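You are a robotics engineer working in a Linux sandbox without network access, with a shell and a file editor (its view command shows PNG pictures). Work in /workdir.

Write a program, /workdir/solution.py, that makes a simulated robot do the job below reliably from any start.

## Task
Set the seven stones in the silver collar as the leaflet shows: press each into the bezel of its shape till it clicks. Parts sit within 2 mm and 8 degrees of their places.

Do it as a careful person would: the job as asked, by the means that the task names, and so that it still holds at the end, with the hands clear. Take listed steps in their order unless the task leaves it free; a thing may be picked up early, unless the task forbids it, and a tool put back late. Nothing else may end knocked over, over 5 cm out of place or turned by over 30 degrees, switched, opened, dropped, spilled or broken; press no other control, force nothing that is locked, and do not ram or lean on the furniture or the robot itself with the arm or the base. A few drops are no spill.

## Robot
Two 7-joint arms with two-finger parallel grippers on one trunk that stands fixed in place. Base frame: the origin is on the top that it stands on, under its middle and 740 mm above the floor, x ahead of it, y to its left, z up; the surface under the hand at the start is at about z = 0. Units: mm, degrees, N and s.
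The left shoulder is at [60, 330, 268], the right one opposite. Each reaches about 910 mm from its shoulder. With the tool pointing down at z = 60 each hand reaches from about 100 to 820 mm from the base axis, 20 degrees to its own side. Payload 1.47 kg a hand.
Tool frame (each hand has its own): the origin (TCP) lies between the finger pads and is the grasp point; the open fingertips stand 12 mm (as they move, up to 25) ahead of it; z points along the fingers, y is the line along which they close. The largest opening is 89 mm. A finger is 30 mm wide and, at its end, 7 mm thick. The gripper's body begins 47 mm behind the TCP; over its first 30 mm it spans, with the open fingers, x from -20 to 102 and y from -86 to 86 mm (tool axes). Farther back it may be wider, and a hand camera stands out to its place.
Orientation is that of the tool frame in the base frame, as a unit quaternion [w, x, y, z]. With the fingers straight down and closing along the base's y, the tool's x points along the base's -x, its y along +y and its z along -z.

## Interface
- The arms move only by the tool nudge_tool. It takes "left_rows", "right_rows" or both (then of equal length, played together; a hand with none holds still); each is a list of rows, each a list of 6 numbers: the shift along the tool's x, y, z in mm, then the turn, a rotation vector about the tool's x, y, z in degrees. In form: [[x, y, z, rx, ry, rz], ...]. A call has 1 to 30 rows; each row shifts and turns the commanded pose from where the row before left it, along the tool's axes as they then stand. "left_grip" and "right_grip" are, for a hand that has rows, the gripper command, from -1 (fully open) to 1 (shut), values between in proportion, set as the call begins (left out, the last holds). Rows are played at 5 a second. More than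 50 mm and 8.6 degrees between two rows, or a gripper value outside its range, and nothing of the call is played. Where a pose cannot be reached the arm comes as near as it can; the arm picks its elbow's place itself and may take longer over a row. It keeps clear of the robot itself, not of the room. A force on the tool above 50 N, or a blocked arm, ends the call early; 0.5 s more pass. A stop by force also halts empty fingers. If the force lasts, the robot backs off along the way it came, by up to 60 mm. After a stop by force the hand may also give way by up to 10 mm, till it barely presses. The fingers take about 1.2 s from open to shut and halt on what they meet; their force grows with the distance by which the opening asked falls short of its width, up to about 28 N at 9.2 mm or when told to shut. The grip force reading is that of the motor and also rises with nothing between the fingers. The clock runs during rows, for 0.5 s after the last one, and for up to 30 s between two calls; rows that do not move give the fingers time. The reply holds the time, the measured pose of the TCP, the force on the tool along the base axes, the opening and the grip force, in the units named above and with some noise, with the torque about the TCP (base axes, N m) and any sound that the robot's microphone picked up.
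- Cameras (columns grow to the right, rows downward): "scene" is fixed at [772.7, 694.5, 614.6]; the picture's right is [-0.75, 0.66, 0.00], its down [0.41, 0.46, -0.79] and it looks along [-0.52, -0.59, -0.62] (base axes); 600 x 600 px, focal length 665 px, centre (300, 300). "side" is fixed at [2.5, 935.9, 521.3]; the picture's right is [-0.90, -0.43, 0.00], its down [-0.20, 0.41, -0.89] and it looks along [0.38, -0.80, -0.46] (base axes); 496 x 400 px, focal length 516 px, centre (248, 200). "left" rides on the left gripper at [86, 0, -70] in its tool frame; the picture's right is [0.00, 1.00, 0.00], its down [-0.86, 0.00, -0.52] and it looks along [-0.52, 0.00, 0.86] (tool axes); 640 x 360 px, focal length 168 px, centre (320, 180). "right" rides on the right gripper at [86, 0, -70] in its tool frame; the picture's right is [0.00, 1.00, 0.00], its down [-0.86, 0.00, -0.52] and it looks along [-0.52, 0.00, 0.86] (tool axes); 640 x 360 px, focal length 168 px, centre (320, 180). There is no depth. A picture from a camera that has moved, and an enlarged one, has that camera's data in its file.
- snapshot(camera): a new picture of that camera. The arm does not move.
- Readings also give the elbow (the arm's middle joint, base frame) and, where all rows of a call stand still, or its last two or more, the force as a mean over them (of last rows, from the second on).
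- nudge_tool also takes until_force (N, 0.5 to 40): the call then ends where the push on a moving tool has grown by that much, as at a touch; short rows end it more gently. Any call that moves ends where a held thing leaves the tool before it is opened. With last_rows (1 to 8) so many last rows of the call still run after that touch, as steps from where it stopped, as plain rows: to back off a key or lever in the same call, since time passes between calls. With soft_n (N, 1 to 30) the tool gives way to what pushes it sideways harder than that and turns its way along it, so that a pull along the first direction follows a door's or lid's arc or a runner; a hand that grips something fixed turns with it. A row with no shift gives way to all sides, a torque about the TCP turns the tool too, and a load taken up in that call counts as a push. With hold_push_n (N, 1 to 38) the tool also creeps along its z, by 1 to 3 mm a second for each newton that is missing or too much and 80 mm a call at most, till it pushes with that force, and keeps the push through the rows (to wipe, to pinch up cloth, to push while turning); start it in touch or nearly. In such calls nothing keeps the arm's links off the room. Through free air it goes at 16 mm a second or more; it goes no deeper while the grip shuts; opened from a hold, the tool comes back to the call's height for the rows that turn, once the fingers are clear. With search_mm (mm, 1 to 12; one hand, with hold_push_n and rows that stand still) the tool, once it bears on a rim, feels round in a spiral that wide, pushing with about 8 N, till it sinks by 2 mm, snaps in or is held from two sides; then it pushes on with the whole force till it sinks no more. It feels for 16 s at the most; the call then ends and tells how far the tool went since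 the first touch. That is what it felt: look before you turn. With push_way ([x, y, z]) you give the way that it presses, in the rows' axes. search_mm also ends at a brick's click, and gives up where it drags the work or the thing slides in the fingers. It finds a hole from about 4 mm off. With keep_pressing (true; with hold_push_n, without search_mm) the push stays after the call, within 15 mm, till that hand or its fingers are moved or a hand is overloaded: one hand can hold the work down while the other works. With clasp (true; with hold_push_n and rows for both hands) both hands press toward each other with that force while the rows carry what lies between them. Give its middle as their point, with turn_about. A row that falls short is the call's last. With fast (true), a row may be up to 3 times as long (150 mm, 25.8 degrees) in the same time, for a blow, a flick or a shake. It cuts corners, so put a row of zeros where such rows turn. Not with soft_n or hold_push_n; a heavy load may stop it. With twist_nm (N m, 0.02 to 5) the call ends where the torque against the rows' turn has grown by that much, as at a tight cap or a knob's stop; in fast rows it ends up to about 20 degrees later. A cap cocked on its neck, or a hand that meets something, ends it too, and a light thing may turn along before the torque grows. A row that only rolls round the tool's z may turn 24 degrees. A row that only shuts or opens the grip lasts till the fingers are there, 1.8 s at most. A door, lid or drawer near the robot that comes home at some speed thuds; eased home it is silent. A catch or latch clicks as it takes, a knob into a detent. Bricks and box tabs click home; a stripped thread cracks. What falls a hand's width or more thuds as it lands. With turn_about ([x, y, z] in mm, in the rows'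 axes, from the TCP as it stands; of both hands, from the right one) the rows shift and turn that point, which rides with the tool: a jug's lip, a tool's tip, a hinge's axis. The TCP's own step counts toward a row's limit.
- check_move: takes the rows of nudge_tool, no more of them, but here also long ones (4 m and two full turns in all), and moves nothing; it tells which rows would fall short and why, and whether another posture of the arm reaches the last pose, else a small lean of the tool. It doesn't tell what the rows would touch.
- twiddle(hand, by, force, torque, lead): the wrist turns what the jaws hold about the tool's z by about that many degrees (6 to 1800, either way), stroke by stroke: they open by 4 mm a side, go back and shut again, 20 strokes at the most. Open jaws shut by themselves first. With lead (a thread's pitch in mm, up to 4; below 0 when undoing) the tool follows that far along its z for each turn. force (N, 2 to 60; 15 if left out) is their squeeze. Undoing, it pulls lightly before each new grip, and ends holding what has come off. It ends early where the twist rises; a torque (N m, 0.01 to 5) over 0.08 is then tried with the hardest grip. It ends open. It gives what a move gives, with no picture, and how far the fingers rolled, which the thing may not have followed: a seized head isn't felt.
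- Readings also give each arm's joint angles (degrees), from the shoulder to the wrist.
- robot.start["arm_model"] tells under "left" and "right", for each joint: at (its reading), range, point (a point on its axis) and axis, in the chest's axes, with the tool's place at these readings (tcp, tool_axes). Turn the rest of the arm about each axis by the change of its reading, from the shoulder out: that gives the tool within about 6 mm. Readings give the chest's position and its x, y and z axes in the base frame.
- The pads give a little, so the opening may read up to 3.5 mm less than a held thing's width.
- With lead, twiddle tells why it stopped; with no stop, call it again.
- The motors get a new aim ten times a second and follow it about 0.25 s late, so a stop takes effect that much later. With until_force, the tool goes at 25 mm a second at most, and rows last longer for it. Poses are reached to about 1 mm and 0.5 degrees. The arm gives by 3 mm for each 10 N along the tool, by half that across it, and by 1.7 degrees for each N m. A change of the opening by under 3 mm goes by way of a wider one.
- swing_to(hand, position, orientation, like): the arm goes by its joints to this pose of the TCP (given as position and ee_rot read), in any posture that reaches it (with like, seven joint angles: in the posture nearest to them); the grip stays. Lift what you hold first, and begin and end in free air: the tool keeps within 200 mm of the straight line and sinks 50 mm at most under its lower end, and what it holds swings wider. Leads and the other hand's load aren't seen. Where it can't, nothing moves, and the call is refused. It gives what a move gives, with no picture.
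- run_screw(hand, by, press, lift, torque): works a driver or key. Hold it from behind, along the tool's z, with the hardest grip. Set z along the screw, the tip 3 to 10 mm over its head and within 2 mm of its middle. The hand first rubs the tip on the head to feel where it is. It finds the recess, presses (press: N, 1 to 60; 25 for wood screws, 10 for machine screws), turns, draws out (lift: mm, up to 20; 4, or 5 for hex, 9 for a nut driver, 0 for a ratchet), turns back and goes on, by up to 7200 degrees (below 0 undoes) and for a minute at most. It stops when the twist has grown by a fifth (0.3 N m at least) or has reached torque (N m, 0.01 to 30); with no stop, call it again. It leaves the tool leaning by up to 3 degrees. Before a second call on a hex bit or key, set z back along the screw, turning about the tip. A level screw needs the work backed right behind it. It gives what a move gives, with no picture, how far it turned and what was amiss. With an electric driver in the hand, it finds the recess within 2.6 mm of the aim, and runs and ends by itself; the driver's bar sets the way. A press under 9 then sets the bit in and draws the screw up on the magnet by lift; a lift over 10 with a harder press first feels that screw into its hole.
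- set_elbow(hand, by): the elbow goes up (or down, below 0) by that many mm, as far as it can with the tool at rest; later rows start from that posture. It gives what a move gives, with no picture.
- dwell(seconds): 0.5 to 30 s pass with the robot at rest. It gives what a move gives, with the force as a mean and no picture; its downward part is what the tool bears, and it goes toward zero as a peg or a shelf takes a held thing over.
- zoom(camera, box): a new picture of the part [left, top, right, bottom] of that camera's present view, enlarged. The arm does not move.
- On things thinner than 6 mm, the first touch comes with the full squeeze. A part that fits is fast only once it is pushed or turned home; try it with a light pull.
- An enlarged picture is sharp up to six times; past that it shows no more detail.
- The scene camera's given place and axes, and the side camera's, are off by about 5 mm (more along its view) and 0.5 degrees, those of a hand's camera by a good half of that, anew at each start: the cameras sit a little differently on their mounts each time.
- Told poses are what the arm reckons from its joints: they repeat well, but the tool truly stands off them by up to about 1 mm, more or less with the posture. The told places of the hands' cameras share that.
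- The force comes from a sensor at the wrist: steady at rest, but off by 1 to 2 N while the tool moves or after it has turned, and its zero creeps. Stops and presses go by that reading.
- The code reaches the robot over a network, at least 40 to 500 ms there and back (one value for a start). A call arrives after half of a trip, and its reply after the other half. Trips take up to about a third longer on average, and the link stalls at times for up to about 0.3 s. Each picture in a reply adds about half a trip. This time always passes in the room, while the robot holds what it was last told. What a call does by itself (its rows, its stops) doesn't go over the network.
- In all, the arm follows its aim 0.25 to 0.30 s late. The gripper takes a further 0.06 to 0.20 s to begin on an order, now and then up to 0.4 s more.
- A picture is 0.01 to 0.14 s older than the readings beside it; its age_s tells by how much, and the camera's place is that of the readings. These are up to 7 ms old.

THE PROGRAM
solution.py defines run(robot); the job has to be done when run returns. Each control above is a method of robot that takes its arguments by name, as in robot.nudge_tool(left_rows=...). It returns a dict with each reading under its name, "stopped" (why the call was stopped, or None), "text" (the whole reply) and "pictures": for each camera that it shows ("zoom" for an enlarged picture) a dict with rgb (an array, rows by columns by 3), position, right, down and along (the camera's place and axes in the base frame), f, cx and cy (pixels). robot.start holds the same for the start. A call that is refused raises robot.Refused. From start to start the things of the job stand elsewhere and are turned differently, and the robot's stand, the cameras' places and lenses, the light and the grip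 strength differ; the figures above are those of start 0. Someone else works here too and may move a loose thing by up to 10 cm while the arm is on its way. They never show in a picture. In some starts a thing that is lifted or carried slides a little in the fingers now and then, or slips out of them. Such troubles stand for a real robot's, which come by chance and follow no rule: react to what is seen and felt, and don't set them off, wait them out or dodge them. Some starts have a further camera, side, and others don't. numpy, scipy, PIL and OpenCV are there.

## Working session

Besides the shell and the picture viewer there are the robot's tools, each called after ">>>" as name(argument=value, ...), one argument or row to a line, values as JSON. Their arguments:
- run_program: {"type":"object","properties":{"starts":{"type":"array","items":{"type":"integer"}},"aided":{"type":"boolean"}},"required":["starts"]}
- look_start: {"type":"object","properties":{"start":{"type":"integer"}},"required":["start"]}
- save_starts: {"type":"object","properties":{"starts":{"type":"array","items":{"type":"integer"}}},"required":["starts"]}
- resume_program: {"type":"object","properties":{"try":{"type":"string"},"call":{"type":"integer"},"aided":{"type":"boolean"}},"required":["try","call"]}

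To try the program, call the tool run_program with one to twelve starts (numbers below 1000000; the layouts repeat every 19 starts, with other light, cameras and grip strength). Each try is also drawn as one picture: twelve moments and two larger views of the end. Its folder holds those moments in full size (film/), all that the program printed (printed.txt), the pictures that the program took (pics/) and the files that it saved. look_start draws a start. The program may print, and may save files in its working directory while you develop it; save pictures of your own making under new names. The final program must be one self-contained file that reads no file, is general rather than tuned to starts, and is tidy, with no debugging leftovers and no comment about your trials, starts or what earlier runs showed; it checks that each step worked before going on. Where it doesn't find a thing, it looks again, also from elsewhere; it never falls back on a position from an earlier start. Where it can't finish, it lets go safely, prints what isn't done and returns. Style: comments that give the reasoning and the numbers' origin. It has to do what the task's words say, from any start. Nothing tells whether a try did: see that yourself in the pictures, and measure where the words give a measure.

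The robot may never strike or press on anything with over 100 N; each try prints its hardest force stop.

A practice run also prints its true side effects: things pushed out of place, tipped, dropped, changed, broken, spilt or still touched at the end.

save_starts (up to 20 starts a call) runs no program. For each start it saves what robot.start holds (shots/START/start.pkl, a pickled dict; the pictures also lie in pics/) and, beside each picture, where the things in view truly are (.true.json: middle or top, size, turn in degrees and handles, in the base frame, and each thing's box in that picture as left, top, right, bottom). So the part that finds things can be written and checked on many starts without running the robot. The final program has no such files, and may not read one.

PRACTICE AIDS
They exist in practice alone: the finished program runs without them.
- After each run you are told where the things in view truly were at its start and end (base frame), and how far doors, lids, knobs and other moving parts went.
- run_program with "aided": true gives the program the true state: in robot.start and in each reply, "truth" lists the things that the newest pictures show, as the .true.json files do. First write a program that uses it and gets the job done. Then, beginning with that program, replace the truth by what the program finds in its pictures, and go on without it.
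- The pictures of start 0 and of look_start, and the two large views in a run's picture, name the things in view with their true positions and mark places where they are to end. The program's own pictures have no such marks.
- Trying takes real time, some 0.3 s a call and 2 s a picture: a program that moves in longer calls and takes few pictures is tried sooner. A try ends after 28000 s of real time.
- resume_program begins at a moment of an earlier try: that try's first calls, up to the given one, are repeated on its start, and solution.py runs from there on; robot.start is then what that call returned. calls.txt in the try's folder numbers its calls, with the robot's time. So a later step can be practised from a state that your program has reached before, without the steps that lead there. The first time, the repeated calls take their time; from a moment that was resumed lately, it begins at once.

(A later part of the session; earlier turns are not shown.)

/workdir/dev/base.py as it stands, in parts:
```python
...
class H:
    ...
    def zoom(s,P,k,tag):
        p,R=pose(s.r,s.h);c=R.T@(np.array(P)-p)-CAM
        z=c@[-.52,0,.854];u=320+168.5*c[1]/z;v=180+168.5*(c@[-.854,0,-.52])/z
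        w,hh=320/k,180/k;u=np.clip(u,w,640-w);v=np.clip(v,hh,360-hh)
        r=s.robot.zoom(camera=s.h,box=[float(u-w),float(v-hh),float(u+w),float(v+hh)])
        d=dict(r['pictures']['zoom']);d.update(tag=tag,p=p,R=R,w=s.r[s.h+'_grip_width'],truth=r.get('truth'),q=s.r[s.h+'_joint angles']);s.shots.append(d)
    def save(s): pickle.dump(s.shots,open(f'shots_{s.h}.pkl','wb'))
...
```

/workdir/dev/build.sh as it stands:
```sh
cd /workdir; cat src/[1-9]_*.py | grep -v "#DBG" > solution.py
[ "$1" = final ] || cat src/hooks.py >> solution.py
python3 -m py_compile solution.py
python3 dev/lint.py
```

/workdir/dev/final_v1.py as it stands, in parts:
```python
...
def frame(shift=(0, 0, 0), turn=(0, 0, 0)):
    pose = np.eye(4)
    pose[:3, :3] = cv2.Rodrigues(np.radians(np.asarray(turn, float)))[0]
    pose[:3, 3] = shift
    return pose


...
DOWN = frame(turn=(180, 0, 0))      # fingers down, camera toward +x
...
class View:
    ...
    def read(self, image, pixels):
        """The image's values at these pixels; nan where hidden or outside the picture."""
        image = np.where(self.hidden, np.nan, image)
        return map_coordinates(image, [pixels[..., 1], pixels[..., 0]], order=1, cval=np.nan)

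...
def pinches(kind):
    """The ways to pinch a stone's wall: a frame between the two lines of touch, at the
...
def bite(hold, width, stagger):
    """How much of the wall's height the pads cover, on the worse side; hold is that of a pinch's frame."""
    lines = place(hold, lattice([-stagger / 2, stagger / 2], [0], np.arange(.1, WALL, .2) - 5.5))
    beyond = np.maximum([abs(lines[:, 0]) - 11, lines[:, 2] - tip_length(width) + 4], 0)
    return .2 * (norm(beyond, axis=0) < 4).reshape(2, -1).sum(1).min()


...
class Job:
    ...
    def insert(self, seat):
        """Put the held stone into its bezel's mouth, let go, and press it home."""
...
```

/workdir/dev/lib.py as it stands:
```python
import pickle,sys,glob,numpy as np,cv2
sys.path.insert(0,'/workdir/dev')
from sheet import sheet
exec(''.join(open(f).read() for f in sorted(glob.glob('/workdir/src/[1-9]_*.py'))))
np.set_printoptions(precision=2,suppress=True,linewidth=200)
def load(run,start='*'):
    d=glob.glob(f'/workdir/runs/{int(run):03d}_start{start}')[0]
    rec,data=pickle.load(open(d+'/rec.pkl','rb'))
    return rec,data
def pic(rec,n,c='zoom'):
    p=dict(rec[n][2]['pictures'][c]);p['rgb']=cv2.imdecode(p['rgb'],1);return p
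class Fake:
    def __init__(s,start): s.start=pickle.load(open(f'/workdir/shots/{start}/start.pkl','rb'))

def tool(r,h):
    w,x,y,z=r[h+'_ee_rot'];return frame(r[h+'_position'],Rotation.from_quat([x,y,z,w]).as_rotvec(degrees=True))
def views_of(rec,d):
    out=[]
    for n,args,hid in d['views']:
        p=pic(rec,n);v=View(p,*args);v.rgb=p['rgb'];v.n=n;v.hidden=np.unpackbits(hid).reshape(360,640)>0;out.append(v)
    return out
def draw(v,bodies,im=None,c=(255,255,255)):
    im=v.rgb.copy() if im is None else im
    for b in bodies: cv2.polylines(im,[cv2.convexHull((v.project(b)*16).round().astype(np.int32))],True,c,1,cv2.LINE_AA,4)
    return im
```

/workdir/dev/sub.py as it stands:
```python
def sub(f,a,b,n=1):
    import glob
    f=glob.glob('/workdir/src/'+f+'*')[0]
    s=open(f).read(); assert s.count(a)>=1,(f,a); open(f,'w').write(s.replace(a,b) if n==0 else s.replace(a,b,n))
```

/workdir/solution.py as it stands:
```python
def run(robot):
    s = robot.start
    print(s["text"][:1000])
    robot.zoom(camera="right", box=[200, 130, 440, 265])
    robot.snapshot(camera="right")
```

```bash
cd /workdir/dev; W=300 ./lg 34 2003 309 340; echo; cd ../runs; grep -l "passed its limit" */log.txt; grep -h "passed its limit" */log.txt | cut -c1-200 | head -20
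```

```text
[309 475s] STONE square [379.51 -74.42 6.3 ] yaw 37.3 tilt 0.0 | err [-1.49 -1.42 0.3 ] dyaw 0.3 truetilt 0 cpu 0.3
[309 475s] PLAN set right None cpu 0.0
[310 475s] PLAN lay right (hold [ 7. 0. -31.22 0. 0. -45. ] w 26.9 open 36.9 tooltilt 0, ([404.08, 37.97, 31.22, 44.29, -0. , -0. ]), ([510.4 , 50.6 , 58.42, -5.66, -0. , 0. ])) cpu 1.9
[311 480s] . r 1 {right: 0.17} [396.9, -77.7, 79.6] F [-0.1, -0.3, -0.5] w 37.3 q [18, 5, 18, 138, -3, 37, 41] 
[313 482s] . r 7 {right: 0.17} [386.2, -79.3, 75.6] F [0.1, -0.5, 0.1] w 37.3 q [16, 4, 21, 141, -3, 35, -4] 
[314 485s] . r 6 {right: 0.17} [379.2, -81.5, 70.7] F [-0.1, -0.3, -0.1] w 37.3 q [14, 4, 23, 142, -3, 35, -42] 
[315 485s] RECHECK ((0.0), ([-0.44, 0.59, -0. ]), square [380.04 -74.93 6.3 ] yaw 37.3 tilt 0.0 | err [-0.96 -1.93 0.3 ] dyaw 0.3 truetilt 0) 1.0
[316 488s] . r 11 {until_force: 5} [379.5, -81.8, 37.3] F [0.3, 0.1, 0.3] w 37.3 q [15, 10, 22, 143, -8, 28, -39] 
[317 490s] . r 3 {until_force: 5} [378.7, -82.2, 30.8] F [-0.2, 0.0, 0.1] w 37.3 q [15, 11, 22, 143, -8, 27, -38] 
[318 491s] . r 1 {right: 1.0} [378.8, -80.1, 38.9] F [-8.8, -2.4, 20.1] w 14.0 q [15, 9, 22, 143, -8, 28, -39] 
[319 493s] . r 5 [378.8, -81.7, 36.1] F [-0.2, 0.0, 0.3] w 0.0 q [15, 10, 22, 143, -8, 28, -39] {stopp: the held thing left the tool; the commanded pose}
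[319 493s] SETBACK in advance the square stone is no longer in the fingers
[320 494s] . r 1 {right: 0.89} [378.7, -81.5, 36.5] F [-0.9, 0.0, 1.2] w 3.7 q [15, 10, 22, 143, -8, 28, -39] 
[321 496s] . r 4 [377.9, -81.9, 79.9] F [-0.1, 0.0, 0.0] w 3.9 q [14, 2, 24, 142, -1, 35, -44] 
[323 499s] . r 8 {right: -1.0} [386.8, -81.7, 79.7] F [-0.2, -0.2, -0.3] w 88.8 q [16, 4, 21, 141, -3, 36, 9] 
[324 502s] . r 8 {right: -1.0} [393.1, -82.3, 80.0] F [-0.4, 0.0, -0.2] w 88.8 q [18, 4, 19, 140, -2, 36, 60] 
[325 502s] stones 3 sq(389,-78) w27 e5, ro(437,263) w17 e2, ro(452,310) w17 e2
[328 506s] . r 9 {right: -1.0} [391.0, -93.1, 79.9] F [-0.2, 0.2, 0.0] w 88.8 q [20, 3, 16, 141, -1, 36, 119] 
[329 506s] STONE square [386.55 -76.21 6.3 ] yaw 29.2 tilt 0.0 | err [-0.45 -1.21 0.3 ] dyaw 0.2 truetilt 0 cpu 0.3
[329 506s] PLAN set right None cpu 0.0
[330 506s] PLAN lay right (hold [ 11.42 0. -27.15 7.85 -13.6 -59.64] w 26.2 open 36.2 tooltilt 15, ([411.05, 37.42, 29.18, 51.8 , -11.79, 9.28]), ([513.38, 50.57, 56.38, -5.63, 1.47, 14.93])) cpu 1.7
[331 511s] . r 1 {right: 0.19} [391.0, -93.2, 79.9] F [-0.3, -0.1, -0.2] w 36.1 q [20, 3, 16, 141, -1, 36, 119] 
[333 514s] . r 9 {right: 0.19} [389.3, -83.9, 76.0] F [-0.6, 0.0, -0.3] w 36.1 q [19, 6, 19, 137, -9, 41, 65] 
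[334 516s] . r 8 {right: 0.19} [388.5, -77.0, 73.0] F [-0.3, 0.3, -0.2] w 36.1 q [18, 10, 23, 133, -16, 46, 18] 
[335 519s] . r 8 {right: 0.19} [386.6, -70.4, 69.1] F [0.1, -0.3, -0.2] w 36.1 q [16, 14, 28, 129, -22, 51, -30] 
[336 519s] RECHECK ((-1.1), ([-0.45, 0.27, 0.12]), square [386.81 -76.67 6.3 ] yaw 28.1 tilt 0.0 | err [-0.19 -1.67 0.3 ] dyaw -0.9 truetilt 0) 1.0
[337 523s] . r 12 {until_force: 5} [386.0, -79.3, 33.6] F [-0.3, 0.3, -0.1] w 36.1 q [16, 18, 26, 131, -26, 47, -27] 
[338 524s] . r 3 {until_force: 5} [387.2, -80.9, 29.6] F [0.0, -0.2, 0.0] w 36.1 q [16, 18, 25, 131, -27, 46, -26] 
[339 526s] . r 1 {right: 1.0} [387.1, -80.9, 29.7] F [-0.1, -0.2, 0.2] w 26.5 q [16, 18, 25, 131, -27, 46, -26] 
[340 528s] . r 5 [386.4, -68.0, 75.7] F [0.1, -0.1, 0.3] w 26.0 q [16, 14, 28, 128, -21, 54, -29] 

025_start1009/log.txt
[144 518s]    . nudge l 8 {'hold_push_n': 10.5} [260.4, 162.6, 61.3] F [0.1, -0.5, 1.4] w 0.0 q [45, -22, -6, 170, -4, 32, -37] {'stopp': 'the force on the tool passed its limit at 50 N (', 'stops': '
```

```bash
cd /workdir; cp dev/final_v1.py solution.py; cd dev; cat > t30.py <<'E'
import sys,glob,re; sys.path.insert(0,'..')
from solution import *
rows=[]
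for f in sorted(glob.glob('../runs/0[1-3]*/log.txt')):
    L=open(f).read().split('\n'); kind=None
    for i,l in enumerate(L):
        m=re.search(r'STONE (\w+) .* tilt ([\d.]+)',l)
        if m: kind,tilt=m.group(1),float(m.group(2))
        m=re.search(r"PLAN (lay|set) \w+ \('hold \[([^\]]*)\] w ([\d.]+)",l)
        if not m: continue
        h=np.array(m.group(2).split(),float); w=float(m.group(3))
        hold=DOWN@frame(h[:3],h[3:])
        best=max(pinches(kind),key=lambda p:(hold@p[0])[1,1])
        b=bite(hold@best[0],best[1],best[2])
        out=None
        for j in range(i+1,min(i+40,len(L))):
            if 'PLAN' in L[j] or 'SETBACK' in L[j]: break
            if "_grip': 1.0}" in L[j]:
                w1=float(re.search(r' w ([\d.]+)',L[j]).group(1))
                m2=re.search(r' w ([\d.]+)',L[j+1]); w2=float(m2.group(1)) if m2 else -1
                out=(w1,w2); break
        if out: rows.append((round(b,1),kind,round(tilt),w,*out,m.group(1),f.split('/')[2]))
print(len(rows))
for lo,hi in ((0,2.5),(2.5,3),(3,3.5),(3.5,4),(4,5),(5,9)):
    r=[x for x in rows if lo<=x[0]<hi]
    print(lo,hi,len(r),'bad at close',sum(abs(x[4]-x[3])>3 for x in r),'bad at lift',sum(x[5]<10 for x in r))
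for x in sorted(rows):
    if x[0]<3.4: print(*x)
E
python3 t30.py
```

```text
876
0 2.5 1 bad at close 1 bad at lift 1
2.5 3 0 bad at close 0 bad at lift 0
3 3.5 21 bad at close 3 bad at lift 3
3.5 4 543 bad at close 8 bad at lift 11
4 5 59 bad at close 3 bad at lift 2
5 9 252 bad at close 8 bad at lift 7
2.2 square 0 26.9 14.0 0.0 lay 034_start2003
3.0 square 0 24.1 20.9 20.9 lay 026_start1027
3.0 square 0 24.1 21.3 21.3 lay 022_start1008
3.0 teardrop 17 26.9 26.7 26.7 set 013_start11
3.0 teardrop 17 26.9 26.9 26.9 set 023_start1018
3.2 oval 0 19.9 20.0 20.0 lay 025_start1009
3.2 oval 0 19.9 20.0 20.0 lay 025_start1009
3.2 oval 0 20.6 20.0 20.0 lay 030_start1009
3.2 oval 0 27.5 27.2 27.2 lay 013_start4
3.2 oval 9 19.9 0.0 0.0 lay 028_start1043
3.2 oval 19 19.9 19.9 19.9 set 026_start1026
3.2 oval 19 19.9 20.0 20.0 set 023_start1016
3.2 oval 20 19.9 14.5 0.0 set 022_start1007
3.2 oval 20 19.9 20.0 20.0 set 011_start2
3.2 oval 20 19.9 20.2 20.2 set 021_start0
3.2 oval 21 19.9 20.0 20.0 set 022_start1007
3.2 oval 21 19.9 20.0 20.0 set 022_start1009
3.2 oval 22 19.9 20.0 0.0 set 023_start1009
3.2 square 0 26.9 26.7 26.7 lay 023_start1015
3.2 square 0 27.2 26.8 26.8 lay 011_start8
3.2 square 20 20.7 20.8 20.8 lay 023_start1014
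3.2 teardrop 0 26.9 26.7 26.7 lay 025_start1009
```

```bash
cd /workdir/dev; python3 - <<'E'
from sub import sub
sub('4', """                cost = strain + stagger + 1.5 * abs(aside) - 8 * min(held, 6) + .1 * abs(lean) + 15 * fall
""", """                cost = strain + stagger + 1.5 * abs(aside) - 8 * min(held, 6) + .1 * abs(lean) + 15 * fall
                cost += 100 * max(3 - held, 0)      # with less of the wall, the pads may ride up over the dome
""")
E
cd ..; bash dev/build.sh final; diff solution.py dev/final_v1.py
```

```text
1120d1119
<                 cost += 100 * max(3 - held, 0)      # with less of the wall, the pads may ride up over the dome
```

>>> run_program(
  starts=[2003,2012,2013,2014,2015,2016,2017,2018,2019,2020,2021,2022],
)

```text
start 2003: the program ran to its end; ended at 733 s after 477 calls; force stops 0; side effects: none; picture: runs/038_start2003/film.png
truly, at the start (base frame, mm): teardrop stone middle [254.0, 222.0, 6.0], turned 141.0 degrees; oval stone middle [335.0, 312.0, 11.0], turned -164.0 degrees; oval stone middle [456.0, -154.0, 6.0], turned 90.0 degrees; square stone middle [179.0, 163.0, 6.0], turned 74.0 degrees; square stone middle [381.0, -73.0, 6.0], turned 172.0 degrees; round stone middle [453.0, 310.0, 11.0], turned 137.0 degrees; round stone middle [437.0, 263.0, 11.0], turned 114.0 degrees; beige stone mat middle [340.0, -165.0, 3.0], turned -90.0 degrees; leaflet middle [592.0, -20.0, 133.0], turned -90.0 degrees; silver collar middle [363.0, 70.0, 25.0], turned -90.0 degrees; beige stone mat middle [383.0, 300.0, 3.0], turned -113.0 degrees
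truly, at the end (base frame, mm): teardrop stone middle [297.0, 71.0, 31.0], turned -91.0 degrees; oval stone middle [311.0, 112.0, 31.0], turned -90.0 degrees; oval stone middle [311.0, 30.0, 31.0], turned -91.0 degrees; square stone middle [338.0, 4.0, 31.0], turned 89.0 degrees; square stone middle [339.0, 138.0, 31.0], turned 90.0 degrees; round stone middle [371.0, 147.0, 31.0], turned 137.0 degrees; round stone middle [370.0, -6.0, 31.0], turned 85.0 degrees; beige stone mat middle [383.0, 300.0, 3.0], turned -113.0 degrees
Trying again: the square stone is no longer in the fingers.
Trying again: the square stone is no longer in the fingers.
All seven stones are set.

start 2012: the program ran to its end; ended at 648 s after 539 calls; force stops 0; side effects: none; picture: runs/038_start2012/film.png
truly, at the start (base frame, mm): teardrop stone middle [190.0, 146.0, 6.0], turned -20.0 degrees; oval stone middle [729.0, -83.0, 6.0], turned 177.0 degrees; oval stone middle [346.0, 204.0, 6.0], turned -16.0 degrees; square stone middle [467.0, 131.0, 6.0], turned -64.0 degrees; square stone middle [227.0, -122.0, 9.0], turned 57.0 degrees; round stone middle [727.0, 168.0, 6.0], turned 173.0 degrees; round stone middle [800.0, -13.0, 11.0], turned -88.0 degrees; leaflet middle [614.0, -243.0, 133.0], turned -175.0 degrees; silver collar middle [520.0, -13.0, 25.0], turned 180.0 degrees; beige stone mat middle [291.0, -44.0, 3.0], turned -170.0 degrees; beige stone mat middle [733.0, 44.0, 3.0], turned -174.0 degrees
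truly, at the end (base frame, mm): teardrop stone middle [523.0, 54.0, 31.0], turned 180.0 degrees; oval stone middle [563.0, 40.0, 31.0], turned 180.0 degrees; oval stone middle [482.0, 41.0, 31.0], turned -1.0 degrees; square stone middle [455.0, 13.0, 31.0], turned -1.0 degrees; square stone middle [589.0, 11.0, 31.0], turned 89.0 degrees; round stone middle [598.0, -21.0, 31.0], turned 142.0 degrees; round stone middle [445.0, -18.0, 31.0], turned -75.0 degrees; leaflet middle [614.0, -243.0, 133.0], turned -175.0 degrees
All seven stones are set.

start 2013: the program ran to its end; ended at 558 s after 393 calls; force stops 0; side effects: none; picture: runs/038_start2013/film.png
truly, at the start (base frame, mm): teardrop stone middle [438.0, -283.0, 6.0], turned 110.0 degrees; oval stone middle [209.0, 284.0, 6.0], turned 6.0 degrees; oval stone middle [334.0, -385.0, 6.0], turned 69.0 degrees; square stone middle [417.0, 240.0, 11.0], turned -39.0 degrees; square stone middle [368.0, -183.0, 11.0], turned -177.0 degrees; round stone middle [350.0, 183.0, 11.0], turned 124.0 degrees; round stone middle [122.0, 214.0, 6.0], turned -146.0 degrees; leaflet middle [603.0, -128.0, 133.0], turned -97.0 degrees; silver collar middle [363.0, -30.0, 25.0], turned -90.0 degrees; beige stone mat middle [305.0, -243.0, 3.0], turned -102.0 degrees; beige stone mat middle [357.0, 180.0, 3.0], turned -93.0 degrees
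truly, at the end (base frame, mm): teardrop stone middle [297.0, -30.0, 31.0], turned -89.0 degrees; oval stone middle [311.0, 11.0, 31.0], turned 91.0 degrees; oval stone middle [311.0, -71.0, 31.0], turned 89.0 degrees; square stone middle [339.0, 37.0, 31.0], turned -90.0 degrees; square stone middle [338.0, -97.0, 31.0], turned 180.0 degrees; round stone middle [371.0, 46.0, 31.0], turned 79.0 degrees; round stone middle [370.0, -106.0, 31.0], turned -130.0 degrees
Trying again: the teardrop stone is not where it was expected.
Trying again: the teardrop stone is not where it was expected.
All seven stones are set.

start 2014: the program ran to its end; ended at 604 s after 480 calls; force stops 0; side effects: none; picture: runs/038_start2014/film.png
truly, at the start (base frame, mm): teardrop stone middle [461.0, -115.0, 11.0], turned 149.0 degrees; oval stone middle [454.0, 466.0, 6.0], turned -167.0 degrees; oval stone middle [369.0, -165.0, 10.0], turned 110.0 degrees; square stone middle [169.0, 432.0, 9.0], turned 1.0 degrees; square stone middle [223.0, 44.0, 6.0], turned -77.0 degrees; round stone middle [209.0, 198.0, 6.0], turned -171.0 degrees; round stone middle [186.0, 151.0, 6.0], turned 50.0 degrees; leaflet middle [597.0, 224.0, 133.0], turned -86.0 degrees; silver collar middle [363.0, 170.0, 25.0], turned -90.0 degrees; beige stone mat middle [412.0, -99.0, 3.0], turned -111.0 degrees; beige stone mat middle [254.0, 431.0, 3.0], turned -66.0 degrees
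truly, at the end (base frame, mm): teardrop stone middle [297.0, 172.0, 31.0], turned -90.0 degrees; oval stone middle [311.0, 213.0, 31.0], turned 89.0 degrees; oval stone middle [310.0, 131.0, 31.0], turned 90.0 degrees; square stone middle [337.0, 105.0, 31.0], turned -91.0 degrees; square stone middle [340.0, 239.0, 31.0], turned -91.0 degrees; round stone middle [372.0, 247.0, 31.0], turned -127.0 degrees; round stone middle [369.0, 95.0, 31.0], turned 79.0 degrees; beige stone mat middle [254.0, 431.0, 3.0], turned -66.0 degrees
Trying again: the oval stone is no longer in the fingers.
All seven stones are set.

start 2015: the program ran to its end; ended at 594 s after 448 calls; force stops 0; side effects: none; picture: runs/038_start2015/film.png
truly, at the start (base frame, mm): teardrop stone middle [237.0, -420.0, 6.0], turned -162.0 degrees; oval stone middle [343.0, 257.0, 6.0], turned -119.0 degrees; oval stone middle [404.0, -244.0, 6.0], turned 134.0 degrees; square stone middle [115.0, 240.0, 6.0], turned 159.0 degrees; square stone middle [56.0, -173.0, 6.0], turned 52.0 degrees; round stone middle [233.0, 219.0, 11.0], turned -56.0 degrees; round stone middle [315.0, 176.0, 9.0], turned 34.0 degrees; leaflet middle [494.0, 78.0, 133.0], turned -85.0 degrees; silver collar middle [263.0, -30.0, 25.0], turned -90.0 degrees; beige stone mat middle [240.0, -265.0, 3.0], turned -90.0 degrees; beige stone mat middle [240.0, 205.0, 3.0], turned -90.0 degrees
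truly, at the end (base frame, mm): teardrop stone middle [197.0, -29.0, 31.0], turned -91.0 degrees; oval stone middle [211.0, 12.0, 31.0], turned -90.0 degrees; oval stone middle [210.0, -70.0, 31.0], turned 89.0 degrees; square stone middle [239.0, 38.0, 31.0], turned 180.0 degrees; square stone middle [238.0, -96.0, 31.0], turned 0.0 degrees; round stone middle [271.0, 47.0, 31.0], turned -86.0 degrees; round stone middle [270.0, -106.0, 31.0], turned 123.0 degrees
All seven stones are set.

start 2016: the program ran to its end; ended at 648 s after 544 calls; force stops 0; side effects: none; picture: runs/038_start2016/film.png
truly, at the start (base frame, mm): teardrop stone middle [201.0, -63.0, 11.0], turned -12.0 degrees; oval stone middle [104.0, 192.0, 6.0], turned -17.0 degrees; oval stone middle [285.0, -149.0, 10.0], turned 52.0 degrees; square stone middle [153.0, 237.0, 6.0], turned -55.0 degrees; square stone middle [265.0, -96.0, 10.0], turned 33.0 degrees; round stone middle [157.0, 329.0, 6.0], turned 81.0 degrees; round stone middle [189.0, 169.0, 6.0], turned 112.0 degrees; leaflet middle [580.0, 189.0, 133.0], turned -90.0 degrees; silver collar middle [313.0, 120.0, 25.0], turned -90.0 degrees; beige stone mat middle [290.0, 355.0, 3.0], turned -90.0 degrees; beige stone mat middle [193.0, -120.0, 3.0], turned -58.0 degrees
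truly, at the end (base frame, mm): teardrop stone middle [245.0, 123.0, 31.0], turned -93.0 degrees; oval stone middle [116.0, 281.0, 6.0], turned -17.0 degrees; oval stone middle [258.0, 82.0, 31.0], turned 89.0 degrees; square stone middle [153.0, 237.0, 6.0], turned -55.0 degrees; square stone middle [265.0, -96.0, 10.0], turned 34.0 degrees; round stone middle [157.0, 329.0, 6.0], turned 81.0 degrees; round stone middle [189.0, 169.0, 6.0], turned 112.0 degrees; beige stone mat middle [290.0, 355.0, 3.0], turned -90.0 degrees
Trying again: the oval stone no longer lies as it was measured.
Trying again: the oval stone is not where it was expected.
Trying again: the left hand finds no grip on the oval stone.
Trying again: the left hand finds no grip on the oval stone.
Trying again: the left hand finds no grip on the oval stone.
Trying again: the left hand finds no grip on the oval stone.
Trying again: the left hand finds no grip on the oval stone.
Trying again: the left hand finds no grip on the oval stone.
Trying again: the left hand finds no grip on the oval stone.
Trying again: the left hand finds no grip on the oval stone.
Trying again: the left hand finds no grip on the oval stone.
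Trying again: the left hand finds no grip on the oval stone.
Trying again: the left hand finds no grip on the oval stone.
Trying again: the left hand finds no grip on the oval stone.
Trying again: the left hand finds no grip on the oval stone.
Trying again: the left hand finds no grip on the oval stone.
Trying again: the left hand finds no grip on the oval stone.
Trying again: the left hand finds no grip on the oval stone.
Trying again: the left hand finds no grip on the oval stone.
Trying again: the left hand finds no grip on the oval stone.
Trying again: the left hand finds no grip on the oval stone.
Trying again: the left hand finds no grip on the oval stone.
Trying again: the left hand finds no grip on the oval stone.
Trying again: the left hand finds no grip on the oval stone.
Trying again: the left hand finds no grip on the oval stone.
Not done: the next oval stone could not be set. Not set: oval, square, square, round, round.

start 2017: the program ran to its end; ended at 718 s after 467 calls; force stops 0; side effects: none; picture: runs/038_start2017/film.png
truly, at the start (base frame, mm): teardrop stone middle [485.0, -258.0, 6.0], turned 9.0 degrees; oval stone middle [331.0, 117.0, 9.0], turned -66.0 degrees; oval stone middle [225.0, -131.0, 6.0], turned 91.0 degrees; square stone middle [381.0, 315.0, 6.0], turned 53.0 degrees; square stone middle [196.0, -195.0, 6.0], turned 118.0 degrees; round stone middle [131.0, 133.0, 6.0], turned -39.0 degrees; round stone middle [215.0, 283.0, 6.0], turned 165.0 degrees; silver collar middle [363.0, -30.0, 25.0], turned -90.0 degrees; beige stone mat middle [338.0, 195.0, 3.0], turned -92.0 degrees; leaflet middle [610.0, 15.0, 133.0], turned -95.0 degrees
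truly, at the end (base frame, mm): teardrop stone middle [297.0, -30.0, 31.0], turned -90.0 degrees; oval stone middle [311.0, 11.0, 31.0], turned 89.0 degrees; oval stone middle [311.0, -71.0, 31.0], turned 90.0 degrees; square stone middle [339.0, 37.0, 31.0], turned 0.0 degrees; square stone middle [338.0, -97.0, 31.0], turned 89.0 degrees; round stone middle [371.0, 46.0, 31.0], turned -46.0 degrees; round stone middle [370.0, -106.0, 31.0], turned 135.0 degrees
Trying again: the oval stone is no longer in the fingers.
Trying again: the oval stone is not where it was expected.
Trying again: the round stone is no longer in the fingers.
Trying again: the round stone is not where it was expected.
All seven stones are set.

start 2018: the program ran to its end; ended at 507 s after 417 calls; force stops 0; side effects: none; picture: runs/038_start2018/film.png
truly, at the start (base frame, mm): teardrop stone middle [129.0, -139.0, 6.0], turned -151.0 degrees; oval stone middle [149.0, -76.0, 6.0], turned -108.0 degrees; oval stone middle [229.0, -102.0, 6.0], turned -157.0 degrees; square stone middle [372.0, 130.0, 6.0], turned 34.0 degrees; square stone middle [481.0, -319.0, 6.0], turned -151.0 degrees; round stone middle [427.0, 175.0, 6.0], turned 128.0 degrees; round stone middle [219.0, 291.0, 11.0], turned -91.0 degrees; silver collar middle [363.0, -30.0, 25.0], turned -90.0 degrees; beige stone mat middle [340.0, -265.0, 3.0], turned -90.0 degrees; leaflet middle [629.0, -44.0, 133.0], turned -89.0 degrees; beige stone mat middle [260.0, 244.0, 3.0], turned -98.0 degrees
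truly, at the end (base frame, mm): teardrop stone middle [297.0, -30.0, 31.0], turned -92.0 degrees; oval stone middle [311.0, 11.0, 31.0], turned -90.0 degrees; oval stone middle [311.0, -70.0, 31.0], turned -87.0 degrees; square stone middle [339.0, 37.0, 31.0], turned 90.0 degrees; square stone middle [339.0, -97.0, 31.0], turned -91.0 degrees; round stone middle [371.0, 46.0, 31.0], turned 158.0 degrees; round stone middle [370.0, -106.0, 31.0], turned -122.0 degrees
Trying again: the square stone is no longer in the fingers.
Trying again: the square stone is not where it was expected.
All seven stones are set.

start 2019: the program ran to its end; ended at 607 s after 378 calls; force stops 0; side effects: none; picture: runs/038_start2019/film.png
truly, at the start (base frame, mm): teardrop stone middle [166.0, -27.0, 6.0], turned -24.0 degrees; oval stone middle [490.0, 323.0, 11.0], turned 104.0 degrees; oval stone middle [461.0, -137.0, 6.0], turned -130.0 degrees; square stone middle [150.0, 217.0, 6.0], turned 100.0 degrees; square stone middle [337.0, -127.0, 11.0], turned -33.0 degrees; round stone middle [372.0, 447.0, 6.0], turned -143.0 degrees; round stone middle [361.0, 315.0, 9.0], turned 130.0 degrees; beige stone mat middle [336.0, -173.0, 3.0], turned -87.0 degrees; silver collar middle [363.0, 70.0, 25.0], turned -90.0 degrees; leaflet middle [630.0, -36.0, 133.0], turned -89.0 degrees; beige stone mat middle [446.0, 310.0, 3.0], turned -119.0 degrees
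truly, at the end (base frame, mm): teardrop stone middle [297.0, 72.0, 31.0], turned -91.0 degrees; oval stone middle [311.0, 112.0, 31.0], turned 90.0 degrees; oval stone middle [310.0, 31.0, 31.0], turned -90.0 degrees; square stone middle [339.0, 138.0, 31.0], turned 90.0 degrees; square stone middle [338.0, 4.0, 31.0], turned 0.0 degrees; round stone middle [371.0, 147.0, 31.0], turned -158.0 degrees; round stone middle [369.0, -5.0, 31.0], turned 118.0 degrees
All seven stones are set.

start 2020: the program ran to its end; ended at 577 s after 352 calls; force stops 0; side effects: none; picture: runs/038_start2020/film.png
truly, at the start (base frame, mm): teardrop stone middle [316.0, -231.0, 11.0], turned 132.0 degrees; oval stone middle [169.0, 54.0, 6.0], turned 155.0 degrees; oval stone middle [139.0, -146.0, 6.0], turned -40.0 degrees; square stone middle [453.0, 218.0, 6.0], turned -53.0 degrees; square stone middle [412.0, -350.0, 6.0], turned 17.0 degrees; round stone middle [202.0, 133.0, 6.0], turned 13.0 degrees; round stone middle [446.0, 271.0, 6.0], turned 93.0 degrees; leaflet middle [612.0, 54.0, 133.0], turned -84.0 degrees; silver collar middle [363.0, 20.0, 25.0], turned -90.0 degrees; beige stone mat middle [359.0, -206.0, 3.0], turned -93.0 degrees; beige stone mat middle [340.0, 255.0, 3.0], turned -90.0 degrees
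truly, at the end (base frame, mm): teardrop stone middle [296.0, 21.0, 31.0], turned -89.0 degrees; oval stone middle [310.0, 62.0, 31.0], turned -90.0 degrees; oval stone middle [309.0, -20.0, 31.0], turned -91.0 degrees; square stone middle [338.0, 88.0, 31.0], turned -1.0 degrees; square stone middle [337.0, -46.0, 31.0], turned 90.0 degrees; round stone middle [369.0, -56.0, 31.0], turned 29.0 degrees; round stone middle [370.0, 97.0, 31.0], turned 78.0 degrees
All seven stones are set.

start 2021: the program ran to its end; ended at 1246 s after 736 calls; force stops 0; side effects: none; picture: runs/038_start2021/film.png
truly, at the start (base frame, mm): teardrop stone middle [491.0, -360.0, 6.0], turned 42.0 degrees; oval stone middle [385.0, 205.0, 6.0], turned -149.0 degrees; oval stone middle [171.0, -229.0, 6.0], turned 18.0 degrees; square stone middle [157.0, 236.0, 10.0], turned 169.0 degrees; square stone middle [159.0, -45.0, 6.0], turned 161.0 degrees; round stone middle [218.0, 30.0, 6.0], turned -72.0 degrees; round stone middle [428.0, 278.0, 6.0], turned 30.0 degrees; silver collar middle [363.0, -30.0, 25.0], turned -90.0 degrees; beige stone mat middle [340.0, -265.0, 3.0], turned -90.0 degrees; beige stone mat middle [236.0, 188.0, 3.0], turned -86.0 degrees; leaflet middle [597.0, -107.0, 133.0], turned -88.0 degrees
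truly, at the end (base frame, mm): teardrop stone middle [297.0, -30.0, 31.0], turned -89.0 degrees; oval stone middle [311.0, 11.0, 31.0], turned -89.0 degrees; oval stone middle [144.0, -28.0, 10.0], turned -6.0 degrees; square stone middle [157.0, 236.0, 10.0], turned 169.0 degrees; square stone middle [159.0, -46.0, 6.0], turned 160.0 degrees; round stone middle [218.0, 30.0, 6.0], turned -72.0 degrees; round stone middle [428.0, 278.0, 6.0], turned 30.0 degrees
Trying again: the teardrop stone is no longer in the fingers.
Trying again: the teardrop stone is not where it was expected.
Trying again: the oval stone is no longer in the fingers.
Trying again: the oval stone is not where it was expected.
Trying again: the right hand finds no grip on the oval stone.
Trying again: the right hand finds no grip on the oval stone.
Trying again: the left hand finds no grip on the oval stone.
Trying again: the right hand finds no grip on the oval stone.
Trying again: the right hand finds no grip on the oval stone.
Trying again: the left hand finds no grip on the oval stone.
Trying again: the right hand finds no grip on the oval stone.
Trying again: the right hand finds no grip on the oval stone.
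Trying again: the left hand finds no grip on the oval stone.
Trying again: the right hand finds no grip on the oval stone.
Trying again: the right hand finds no grip on the oval stone.
Trying again: the left hand finds no grip on the oval stone.
Trying again: the right hand finds no grip on the oval stone.
Trying again: the right hand finds no grip on the oval stone.
Trying again: the left hand finds no grip on the oval stone.
Trying again: the right hand finds no grip on the oval stone.
Trying again: the right hand finds no grip on the oval stone.
Trying again: the right hand finds no grip on the oval stone.
Trying again: the right hand finds no grip on the oval stone.
Trying again: the left hand finds no grip on the oval stone.
Trying again: the right hand finds no grip on the oval stone.
Trying again: the right hand finds no grip on the oval stone.
Trying again: the left hand finds no grip on the oval stone.
Trying again: the right hand finds no grip on the oval stone.
Trying again: the right hand finds no grip on the oval stone.
Trying again: the right hand finds no grip on the oval stone.
Trying again: the right hand finds no grip on the oval stone.
Not done: the next oval stone could not be set. Not set: oval, square, square, round, round.

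start 2022: the program ran to its end; ended at 650 s after 439 calls; force stops 0; side effects: none; picture: runs/038_start2022/film.png
truly, at the start (base frame, mm): teardrop stone middle [254.0, 222.0, 6.0], turned 141.0 degrees; oval stone middle [335.0, 312.0, 11.0], turned -164.0 degrees; oval stone middle [456.0, -154.0, 6.0], turned 90.0 degrees; square stone middle [179.0, 163.0, 6.0], turned 74.0 degrees; square stone middle [381.0, -73.0, 6.0], turned 172.0 degrees; round stone middle [453.0, 310.0, 11.0], turned 137.0 degrees; round stone middle [437.0, 263.0, 11.0], turned 114.0 degrees; beige stone mat middle [383.0, 300.0, 3.0], turned -113.0 degrees; green stock tub middle [681.0, 470.0, 35.0], turned -90.0 degrees; beige stone mat middle [340.0, -165.0, 3.0], turned -90.0 degrees; leaflet middle [592.0, -20.0, 133.0], turned -90.0 degrees; pink stock tub middle [661.0, 538.0, 35.0], turned -90.0 degrees; silver collar middle [363.0, 70.0, 25.0], turned -90.0 degrees; white stock tub middle [667.0, 606.0, 35.0], turned -90.0 degrees
truly, at the end (base frame, mm): teardrop stone middle [297.0, 70.0, 31.0], turned -90.0 degrees; oval stone middle [311.0, 111.0, 31.0], turned -86.0 degrees; oval stone middle [311.0, 29.0, 31.0], turned -90.0 degrees; square stone middle [339.0, 3.0, 31.0], turned 91.0 degrees; square stone middle [339.0, 137.0, 31.0], turned 180.0 degrees; round stone middle [371.0, 146.0, 31.0], turned 77.0 degrees; round stone middle [370.0, -6.0, 31.0], turned 85.0 degrees; beige stone mat middle [383.0, 300.0, 3.0], turned -113.0 degrees
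Trying again: the square stone is no longer in the fingers.
Trying again: the square stone is not where it was expected.
All seven stones are set.
```

```bash
cd /workdir; cp solution.py dev/final_v2.py; python3 - <<'E'
from PIL import Image
import glob
o=Image.new('RGB',(1280,1080))
for k,s in enumerate((2016,2021)):
    f=sorted(glob.glob(f'/workdir/runs/038_start{s}/pics/*zoom.png'))[-3:]
    print(f)
    for i,n in enumerate(f): o.paste(Image.open(n).convert('RGB').resize((640,360)),(k*640,i*360))
o.save('/workdir/dev/m.png')
E
for s in 2016 2021; do python3 - $s <<'E'
import sys
t0=0;out=[]
for l in open(f'/workdir/runs/038_start{sys.argv[1]}/calls.txt'):
    n,t,_,c=l.split()[:4]; t=float(t); out.append(f"{n}{c[0]}"+(f":{t-t0:.0f}" if t-t0>3.2 else '')); t0=t
print(' '.join(out[110:290]))
E
done; sed -n 160,215p src/1_model.py
```

```text
['/workdir/runs/038_start2016/pics/584_zoom.png', '/workdir/runs/038_start2016/pics/585_zoom.png', '/workdir/runs/038_start2016/pics/589_zoom.png']
['/workdir/runs/038_start2021/pics/787_zoom.png', '/workdir/runs/038_start2021/pics/788_zoom.png', '/workdir/runs/038_start2021/pics/792_zoom.png']
111n 112n:7 113n 114n 115n 116c 117n 118n 119n 120n 121c 122n 123z 124z 125c 126n 127s 128n 129z 130c 131n 132c 133n 134n 135z 136n 137n 138n 139n 140c 141n 142n 143z 144n 145n 146n 147n 148n 149n 150c 151n 152n 153n 154n 155c 156n 157n 158s 159n 160s 161c 162n 163s 164s 165n 166s 167z 168z 169c 170n 171n 172z 173c 174n 175c 176n 177z 178n 179c 180n 181s 182z 183c 184n 185z 186z 187c 188n 189n 190z 191c 192n 193z 194z 195c 196n 197n 198z 199c 200n 201z 202z 203c 204n 205z 206c 207n 208z 209z 210c 211n 212n 213z 214c 215n 216z 217z 218c 219n 220n 221z 222c 223n 224n 225n 226s 227z 228c 229n 230c 231n 232z 233c 234n 235s 236n 237n 238s 239z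 240c 241n 242n 243z 244c 245n 246z 247c 248n 249n 250s 251s 252z 253c 254n 255n 256n 257s 258n 259c 260n 261s 262n 263s 264z 265c 266n 267n 268z 269c 270n 271s 272z 273c 274n 275s 276n 277z 278c 279n 280n 281s 282z 283z 284c 285n 286n 287z 288c 289n 290z
111n 112z 113z 114c 115n 116n 117z 118c 119n 120c 121n 122z 123n:4 124n 125n 126n 127c 128n 129z 130n 131n 132n 133n 134n 135n 136c 137n 138n 139n 140n 141c 142n 143s 144z 145z 146c 147n 148n 149z 150c 151n 152c 153n 154s 155z 156n:4 157n 158n 159n 160c 161n 162n 163s 164n 165n 166n 167c 168n 169z 170z 171c 172n 173n 174z 175c 176n 177c 178n 179z 180n:4 181n 182n 183n 184c 185n 186n 187n 188c 189n 190z 191c 192n 193z 194z 195c 196n 197n 198z 199c 200n 201z 202z 203c 204n 205n 206z 207c 208n 209n 210n 211s 212c 213n 214s 215n 216z 217z 218c 219n 220n 221z 222c 223n 224c 225n 226z 227n:4 228n 229n 230n 231c 232n 233n 234z 235n 236n 237n 238n 239n 240n 241c 242n 243n 244n 245n 246c 247n 248n 249n 250z 251z 252c 253n 254n 255z 256c 257n 258s 259n 260n 261s 262c 263n 264n 265n 266s 267n 268z 269z 270c 271n 272n 273z 274c 275n 276n 277z 278z 279c 280n 281n 282z 283c 284n 285n 286n 287s 288c 289n 290n
OPEN, RELEASE = 88.9, 5             # the widest opening, and by how much the fingers open to let go
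DOWN = frame(turn=(180, 0, 0))      # fingers down, camera toward +x
# The gripper's body and its camera, in the tool's frame.
HOUSING = np.vstack([lattice([-38, 0, 38], [-30, 0, 30], [-150, -100, -55]),
                     lattice([-20, 20], [-60, 60], [-150, -100, -55]),
                     lattice([65, 88, 110], [-24, 0, 24], [-110, -85, -60])])


def tip_length(opening):
    """How far the fingertips stand ahead of the TCP: they swing on links 55 long."""
    return np.sqrt(55 ** 2 - (opening / 2 - 9) ** 2) - 29.7


@lru_cache(None)
def finger_points(shut, opened, margin=0):
    """Points on all that the two fingers sweep between two openings, in the tool's frame."""
    tip, wide = tip_length(shut), 15 + margin
    # A finger is 30 wide with rounded corners, 7 thick at its end and thicker from 18 up.
    edge = [(x, 0) for x in np.linspace(4 - wide, wide - 4, 9)]
    edge += [(side * (wide - cut), up) for side in (1, -1) for cut, up in ((1.2, 1.2), (0, 4), (0, 10))]
    end = [(x, y, tip - up) for x, up in edge for y in np.linspace(shut / 2, opened / 2 + 7 + margin, 5)]
    root = [(x, opened / 2 + out + margin, tip - up)
            for x in (-wide, 0, wide) for out, up in ((14, 18), (25, 38), (42, 68))]
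    one = np.array(end + root)
    return np.vstack([one, one * [1, -1, 1]])


def hand_points(*openings):
    return np.vstack([finger_points(opening, opening) for opening in openings] + [HOUSING])


def finger_blocks(opening):
    """Convex blocks that cover the fingers in the hand's own picture."""
    tip, half = tip_length(opening), opening / 2
    blocks = [lattice([-16, 16], [half - 1.2, half + 8], [-50, tip + .5]),
              lattice([-16, 16], [half, half + 15], [-50, tip - 14]),
              lattice([-18, 18], [half, half + 45], [-50, tip - 34])]
    return [block * [1, side, 1] for block in blocks for side in (1, -1)]
```

View /workdir/dev/m.png

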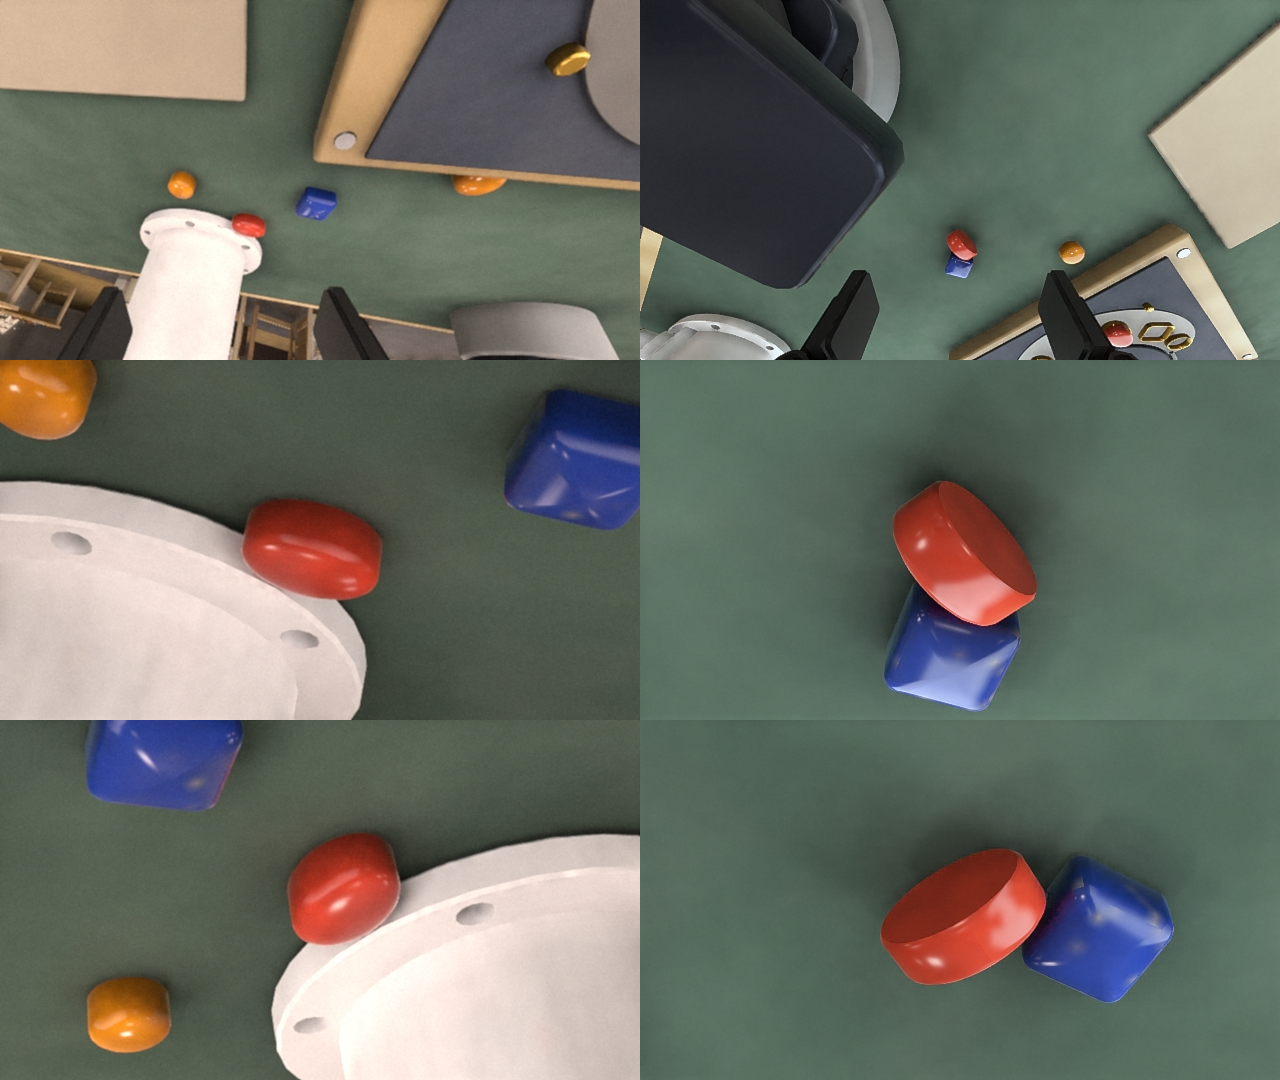

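```bash
cd /workdir/dev; cat t2.py; ls; sed -n 95,160p ../src/1_model.py
```

```text
# offline planning over all layouts with true poses
from lib import *
import json,time
from col import truth
Arm.confirms=lambda s,p:True;Arm.straighten=lambda s:None
for st in map(int,sys.argv[1:]) if sys.argv[1:] else range(19):
    T=truth(st); T=list(T.values()) if isinstance(T,dict) else T
    R=Fake(st);arms=[Arm(Link(R),'left'),Arm(Link(R),'right')]
    c=[t for t in T if 'collar' in t['name']][0];l=[t for t in T if 'leaflet' in t['name']][0]
    collar=level(*c['centre'][:2],24,c['yaw']+90)@frame((-61.5,0,0));leaf=level(*l['centre'][:2],0,l['yaw']+90)@frame((-96.5,0,0))
    site=Site(collar,leaf,[a.shoulder for a in arms])
    mats=[level(*t['centre'],t['yaw']) for t in T if 'mat' in t['name']]
    for m in mats: cv2.fillConvexPoly(site.mats,cv2.convexHull(np.stack(site.cells(place(m,lattice([-70,70],[-70,70],[0])))[::-1],1).astype(np.int32)),5.)
    P={}
    for t in T:
        k=t['name'].split()[0]
        if k in SYMMETRY:
            s=Stone(k,np.array(t['centre']));site.stones.append(s)
            turn=(0,0,0)
            if t['tilt']:
                m=min(mats,key=lambda m:norm(m[:3,3]-s.middle));loc=place(inv(m),s.middle);i=np.argmax(abs(loc[:2]));o=m[:3,i]*np.sign(loc[i]);turn=np.cross([0,0,1],o)*t['tilt']
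            p=frame(s.middle,turn)@level(0,0,0,0 if k=='round' else t['yaw']+(45 if k=='square' else 90))@frame((5 if k=='teardrop' else 0,0,-6.3))
            site.redraw(without=s);P[s]=raised(p,-site.height_over_ground(place(p,BODY[k])))
    job=Job(R);job.arms=arms;job.site=site
    out=[]
    for a in arms:
        for terms in ((280, 0, 90), (380, -60, 0), (280, 0, 0), (500, -35, -60)):
            if not a.can_hold(a.aloft(*terms),site,hand_points(OPEN),0):out.append(f'NOALOFT{terms}')
    for s in sorted(P,key=lambda s:list(SYMMETRY).index(s.kind)):
        a=min(arms,key=lambda a:norm(a.shoulder-s.middle[:2]));job.arm=a
        def trav(poses,opening=None,a=a):
            j=a.joints
            for p in poses:
                jj=a.posture(p,j);j=j if jj is None else jj
            a.reply=dict(a.reply);a.reply[a.side+'_position']=poses[-1][:3,3];a.reply[a.side+'_ee_rot']=np.roll(Rotation.from_matrix(poses[-1][:3,:3]).as_quat(),1);a.reply[a.side+'_joint angles']=j
        a.travel=trav;a.travel(a.stretch([a.to_terms(a.pose),a.to_terms(a.aloft())]));a.reply[a.side+"_joint angles"]=a.posture(a.aloft(),a.easy_joints(a.to_terms(a.aloft())))
        t0=time.time()
        try: r1=job.hover(s);r2=job.hover(s,r1)
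        except Setback as e: out.append('NOVIEW')
        pl=plan_setting(s.kind,P[s],a,site);tag='set'
        if not pl: pl=plan_laying(s.kind,P[s],a,site);tag='LAY'
        if pl:
            g=pl[0];out.append(f"{s.kind[:2]} {tag} l{180-tilt_of(g.hold):.0f} {time.time()-t0:.1f}s")
        else: out.append(f'{s.kind[:2]} NONE {s.middle} {time.time()-t0:.1f}s')
        site.stones.remove(s);site.filled.append(pl[1] if tag=='set' else site.free_seats(s.kind)[0])
    print(st,' | '.join(out),flush=True)
a.png
all_scene.png
b.png
base.py
build.sh
cases.pkl
col.py
e.py
e1.py
e2.py
e3.py
e4.py
e5.py
e6.py
e7.py
e8.py
e9.py
exp.py
fill.txt
final_v1.py
final_v2.py
flip.py
geo0.py
geo1.py
geo2.py
geo3.py
he0.npy
lcases.pkl
lg
lib.py
lint.py
list.py
m.png
m2003.png
mont.py
ms.py
o.png
pr
rc.py
rcases.pkl
rs.py
shape.py
sheet.py
sp
src_007
st
sub.py
t.py
t1.py
t10.py
t11.py
t12.py
t13.py
t14.py
t15.py
t16.py
t17.py
t18.py
t19.py
t2.py
t20.py
t21.py
t22.py
t23.py
t24.py
t25.py
t26.py
t27.py
t28.py
t29.py
t3.py
t30.py
t4.py
t4.txt
t5.py
t6.py
t7.py
t8.py
t9.py
zs.py
        weighted = slope.T / (1 + r * r)
        x = x - np.linalg.solve(weighted @ slope + prior, weighted @ r + prior @ x)
    return x


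# ---------------------------------------------------------------- the parts
# All sizes are the parts' own, measured in close pictures and by touch.

NORMALS = heading(np.arange(3.75, 360, 7.5))
WALL, TOP = 8.5, 12.6       # a stone is an upright wall with a low dome on it
MIDDLE = np.array([0, 0, 6.0])
RIM, RIM_WIDTH = 3.5, 1.8   # a bezel's height, and how much wider it is than its stone
SYMMETRY = {"teardrop": 360, "oval": 180, "square": 90, "round": 15}


def outline_of(kind):
    """For each of NORMALS, the stone's outermost point that way."""
    if kind == "round":
        return 9 * NORMALS
    if kind == "oval":
        return NORMALS * [14 ** 2, 10 ** 2] / norm(NORMALS * [14, 10], axis=1)[:, None]
    if kind == "square":    # 20.7 wide, with rounded corners
        return 7.5 * np.sign(NORMALS) + 2.85 * NORMALS
    belly, point = 13.5 * NORMALS, 3 * NORMALS - [20.5, 0]
    return np.where(((point - belly) * NORMALS).sum(1, keepdims=True) > 0, point, belly)


def body_of(outline):
    dome = [at_height(outline * c, WALL + (TOP - WALL) * s) for c, s in heading(np.arange(0, 90, 20))]
    return np.vstack([at_height(outline, 0)] + dome)


OUTLINE = {kind: outline_of(kind) for kind in SYMMETRY}
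BODY = {kind: body_of(OUTLINE[kind]) for kind in SYMMETRY}


class Seat:
    """A bezel: the pose of its stone and its own outer wall, in the collar's frame."""

    def __init__(self, kind, x, y, yaw=0):
        self.kind, self.pose = kind, level(x, y, 0, yaw)
        outer = OUTLINE[kind] + RIM_WIDTH * NORMALS
        self.wall = place(self.pose, np.vstack([at_height(outer, 0), at_height(outer, RIM)]))
        self.stone = place(self.pose, BODY[kind])


# The collar's frame lies on the floor of the teardrop's bezel, with x toward the
# neck opening. The seats are listed in the order of the leaflet's steps.
SEATS = [Seat("teardrop", 0, 0),
         Seat("oval", 8.8, 40.9), Seat("oval", 8.8, -40.9),
         Seat("square", 36.7, 66.9, 45), Seat("square", 36.7, -66.9, 45),
         Seat("round", 68.5, 76.2), Seat("round", 68.5, -76.2)]
FLOOR, BOARD_TOP, DISC_TOP, MAT_TOP = 24.0, 21.6, 27.2, 5.0     # heights over the table
BOARD = lattice([-52, 186], [-131, 131])
PLATE = NORMALS * [89, 95.5] + [58, 0]
DISC_MIDDLE, DISC_RADIUS = np.array([88.0, 0]), 60
PINS = [3.5 * NORMALS + [-1.5, side * 77] for side in (1, -1)]

# The leaflet's frame lies in the middle of its foot, with x toward its back.
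LEAFLET_HALF, LEAFLET_DEPTH, LEAFLET_TOP, LEAFLET_RUN = 210, 193, 265, 153
LEAFLET = np.array([(x, y, z) for y in (-LEAFLET_HALF, LEAFLET_HALF)
                    for x, z in ((0, 0), (LEAFLET_DEPTH, 0), (LEAFLET_RUN, LEAFLET_TOP))], float)

# ---------------------------------------------------------------- the hand

OPEN, RELEASE = 88.9, 5             # the widest opening, and by how much the fingers open to let go
```

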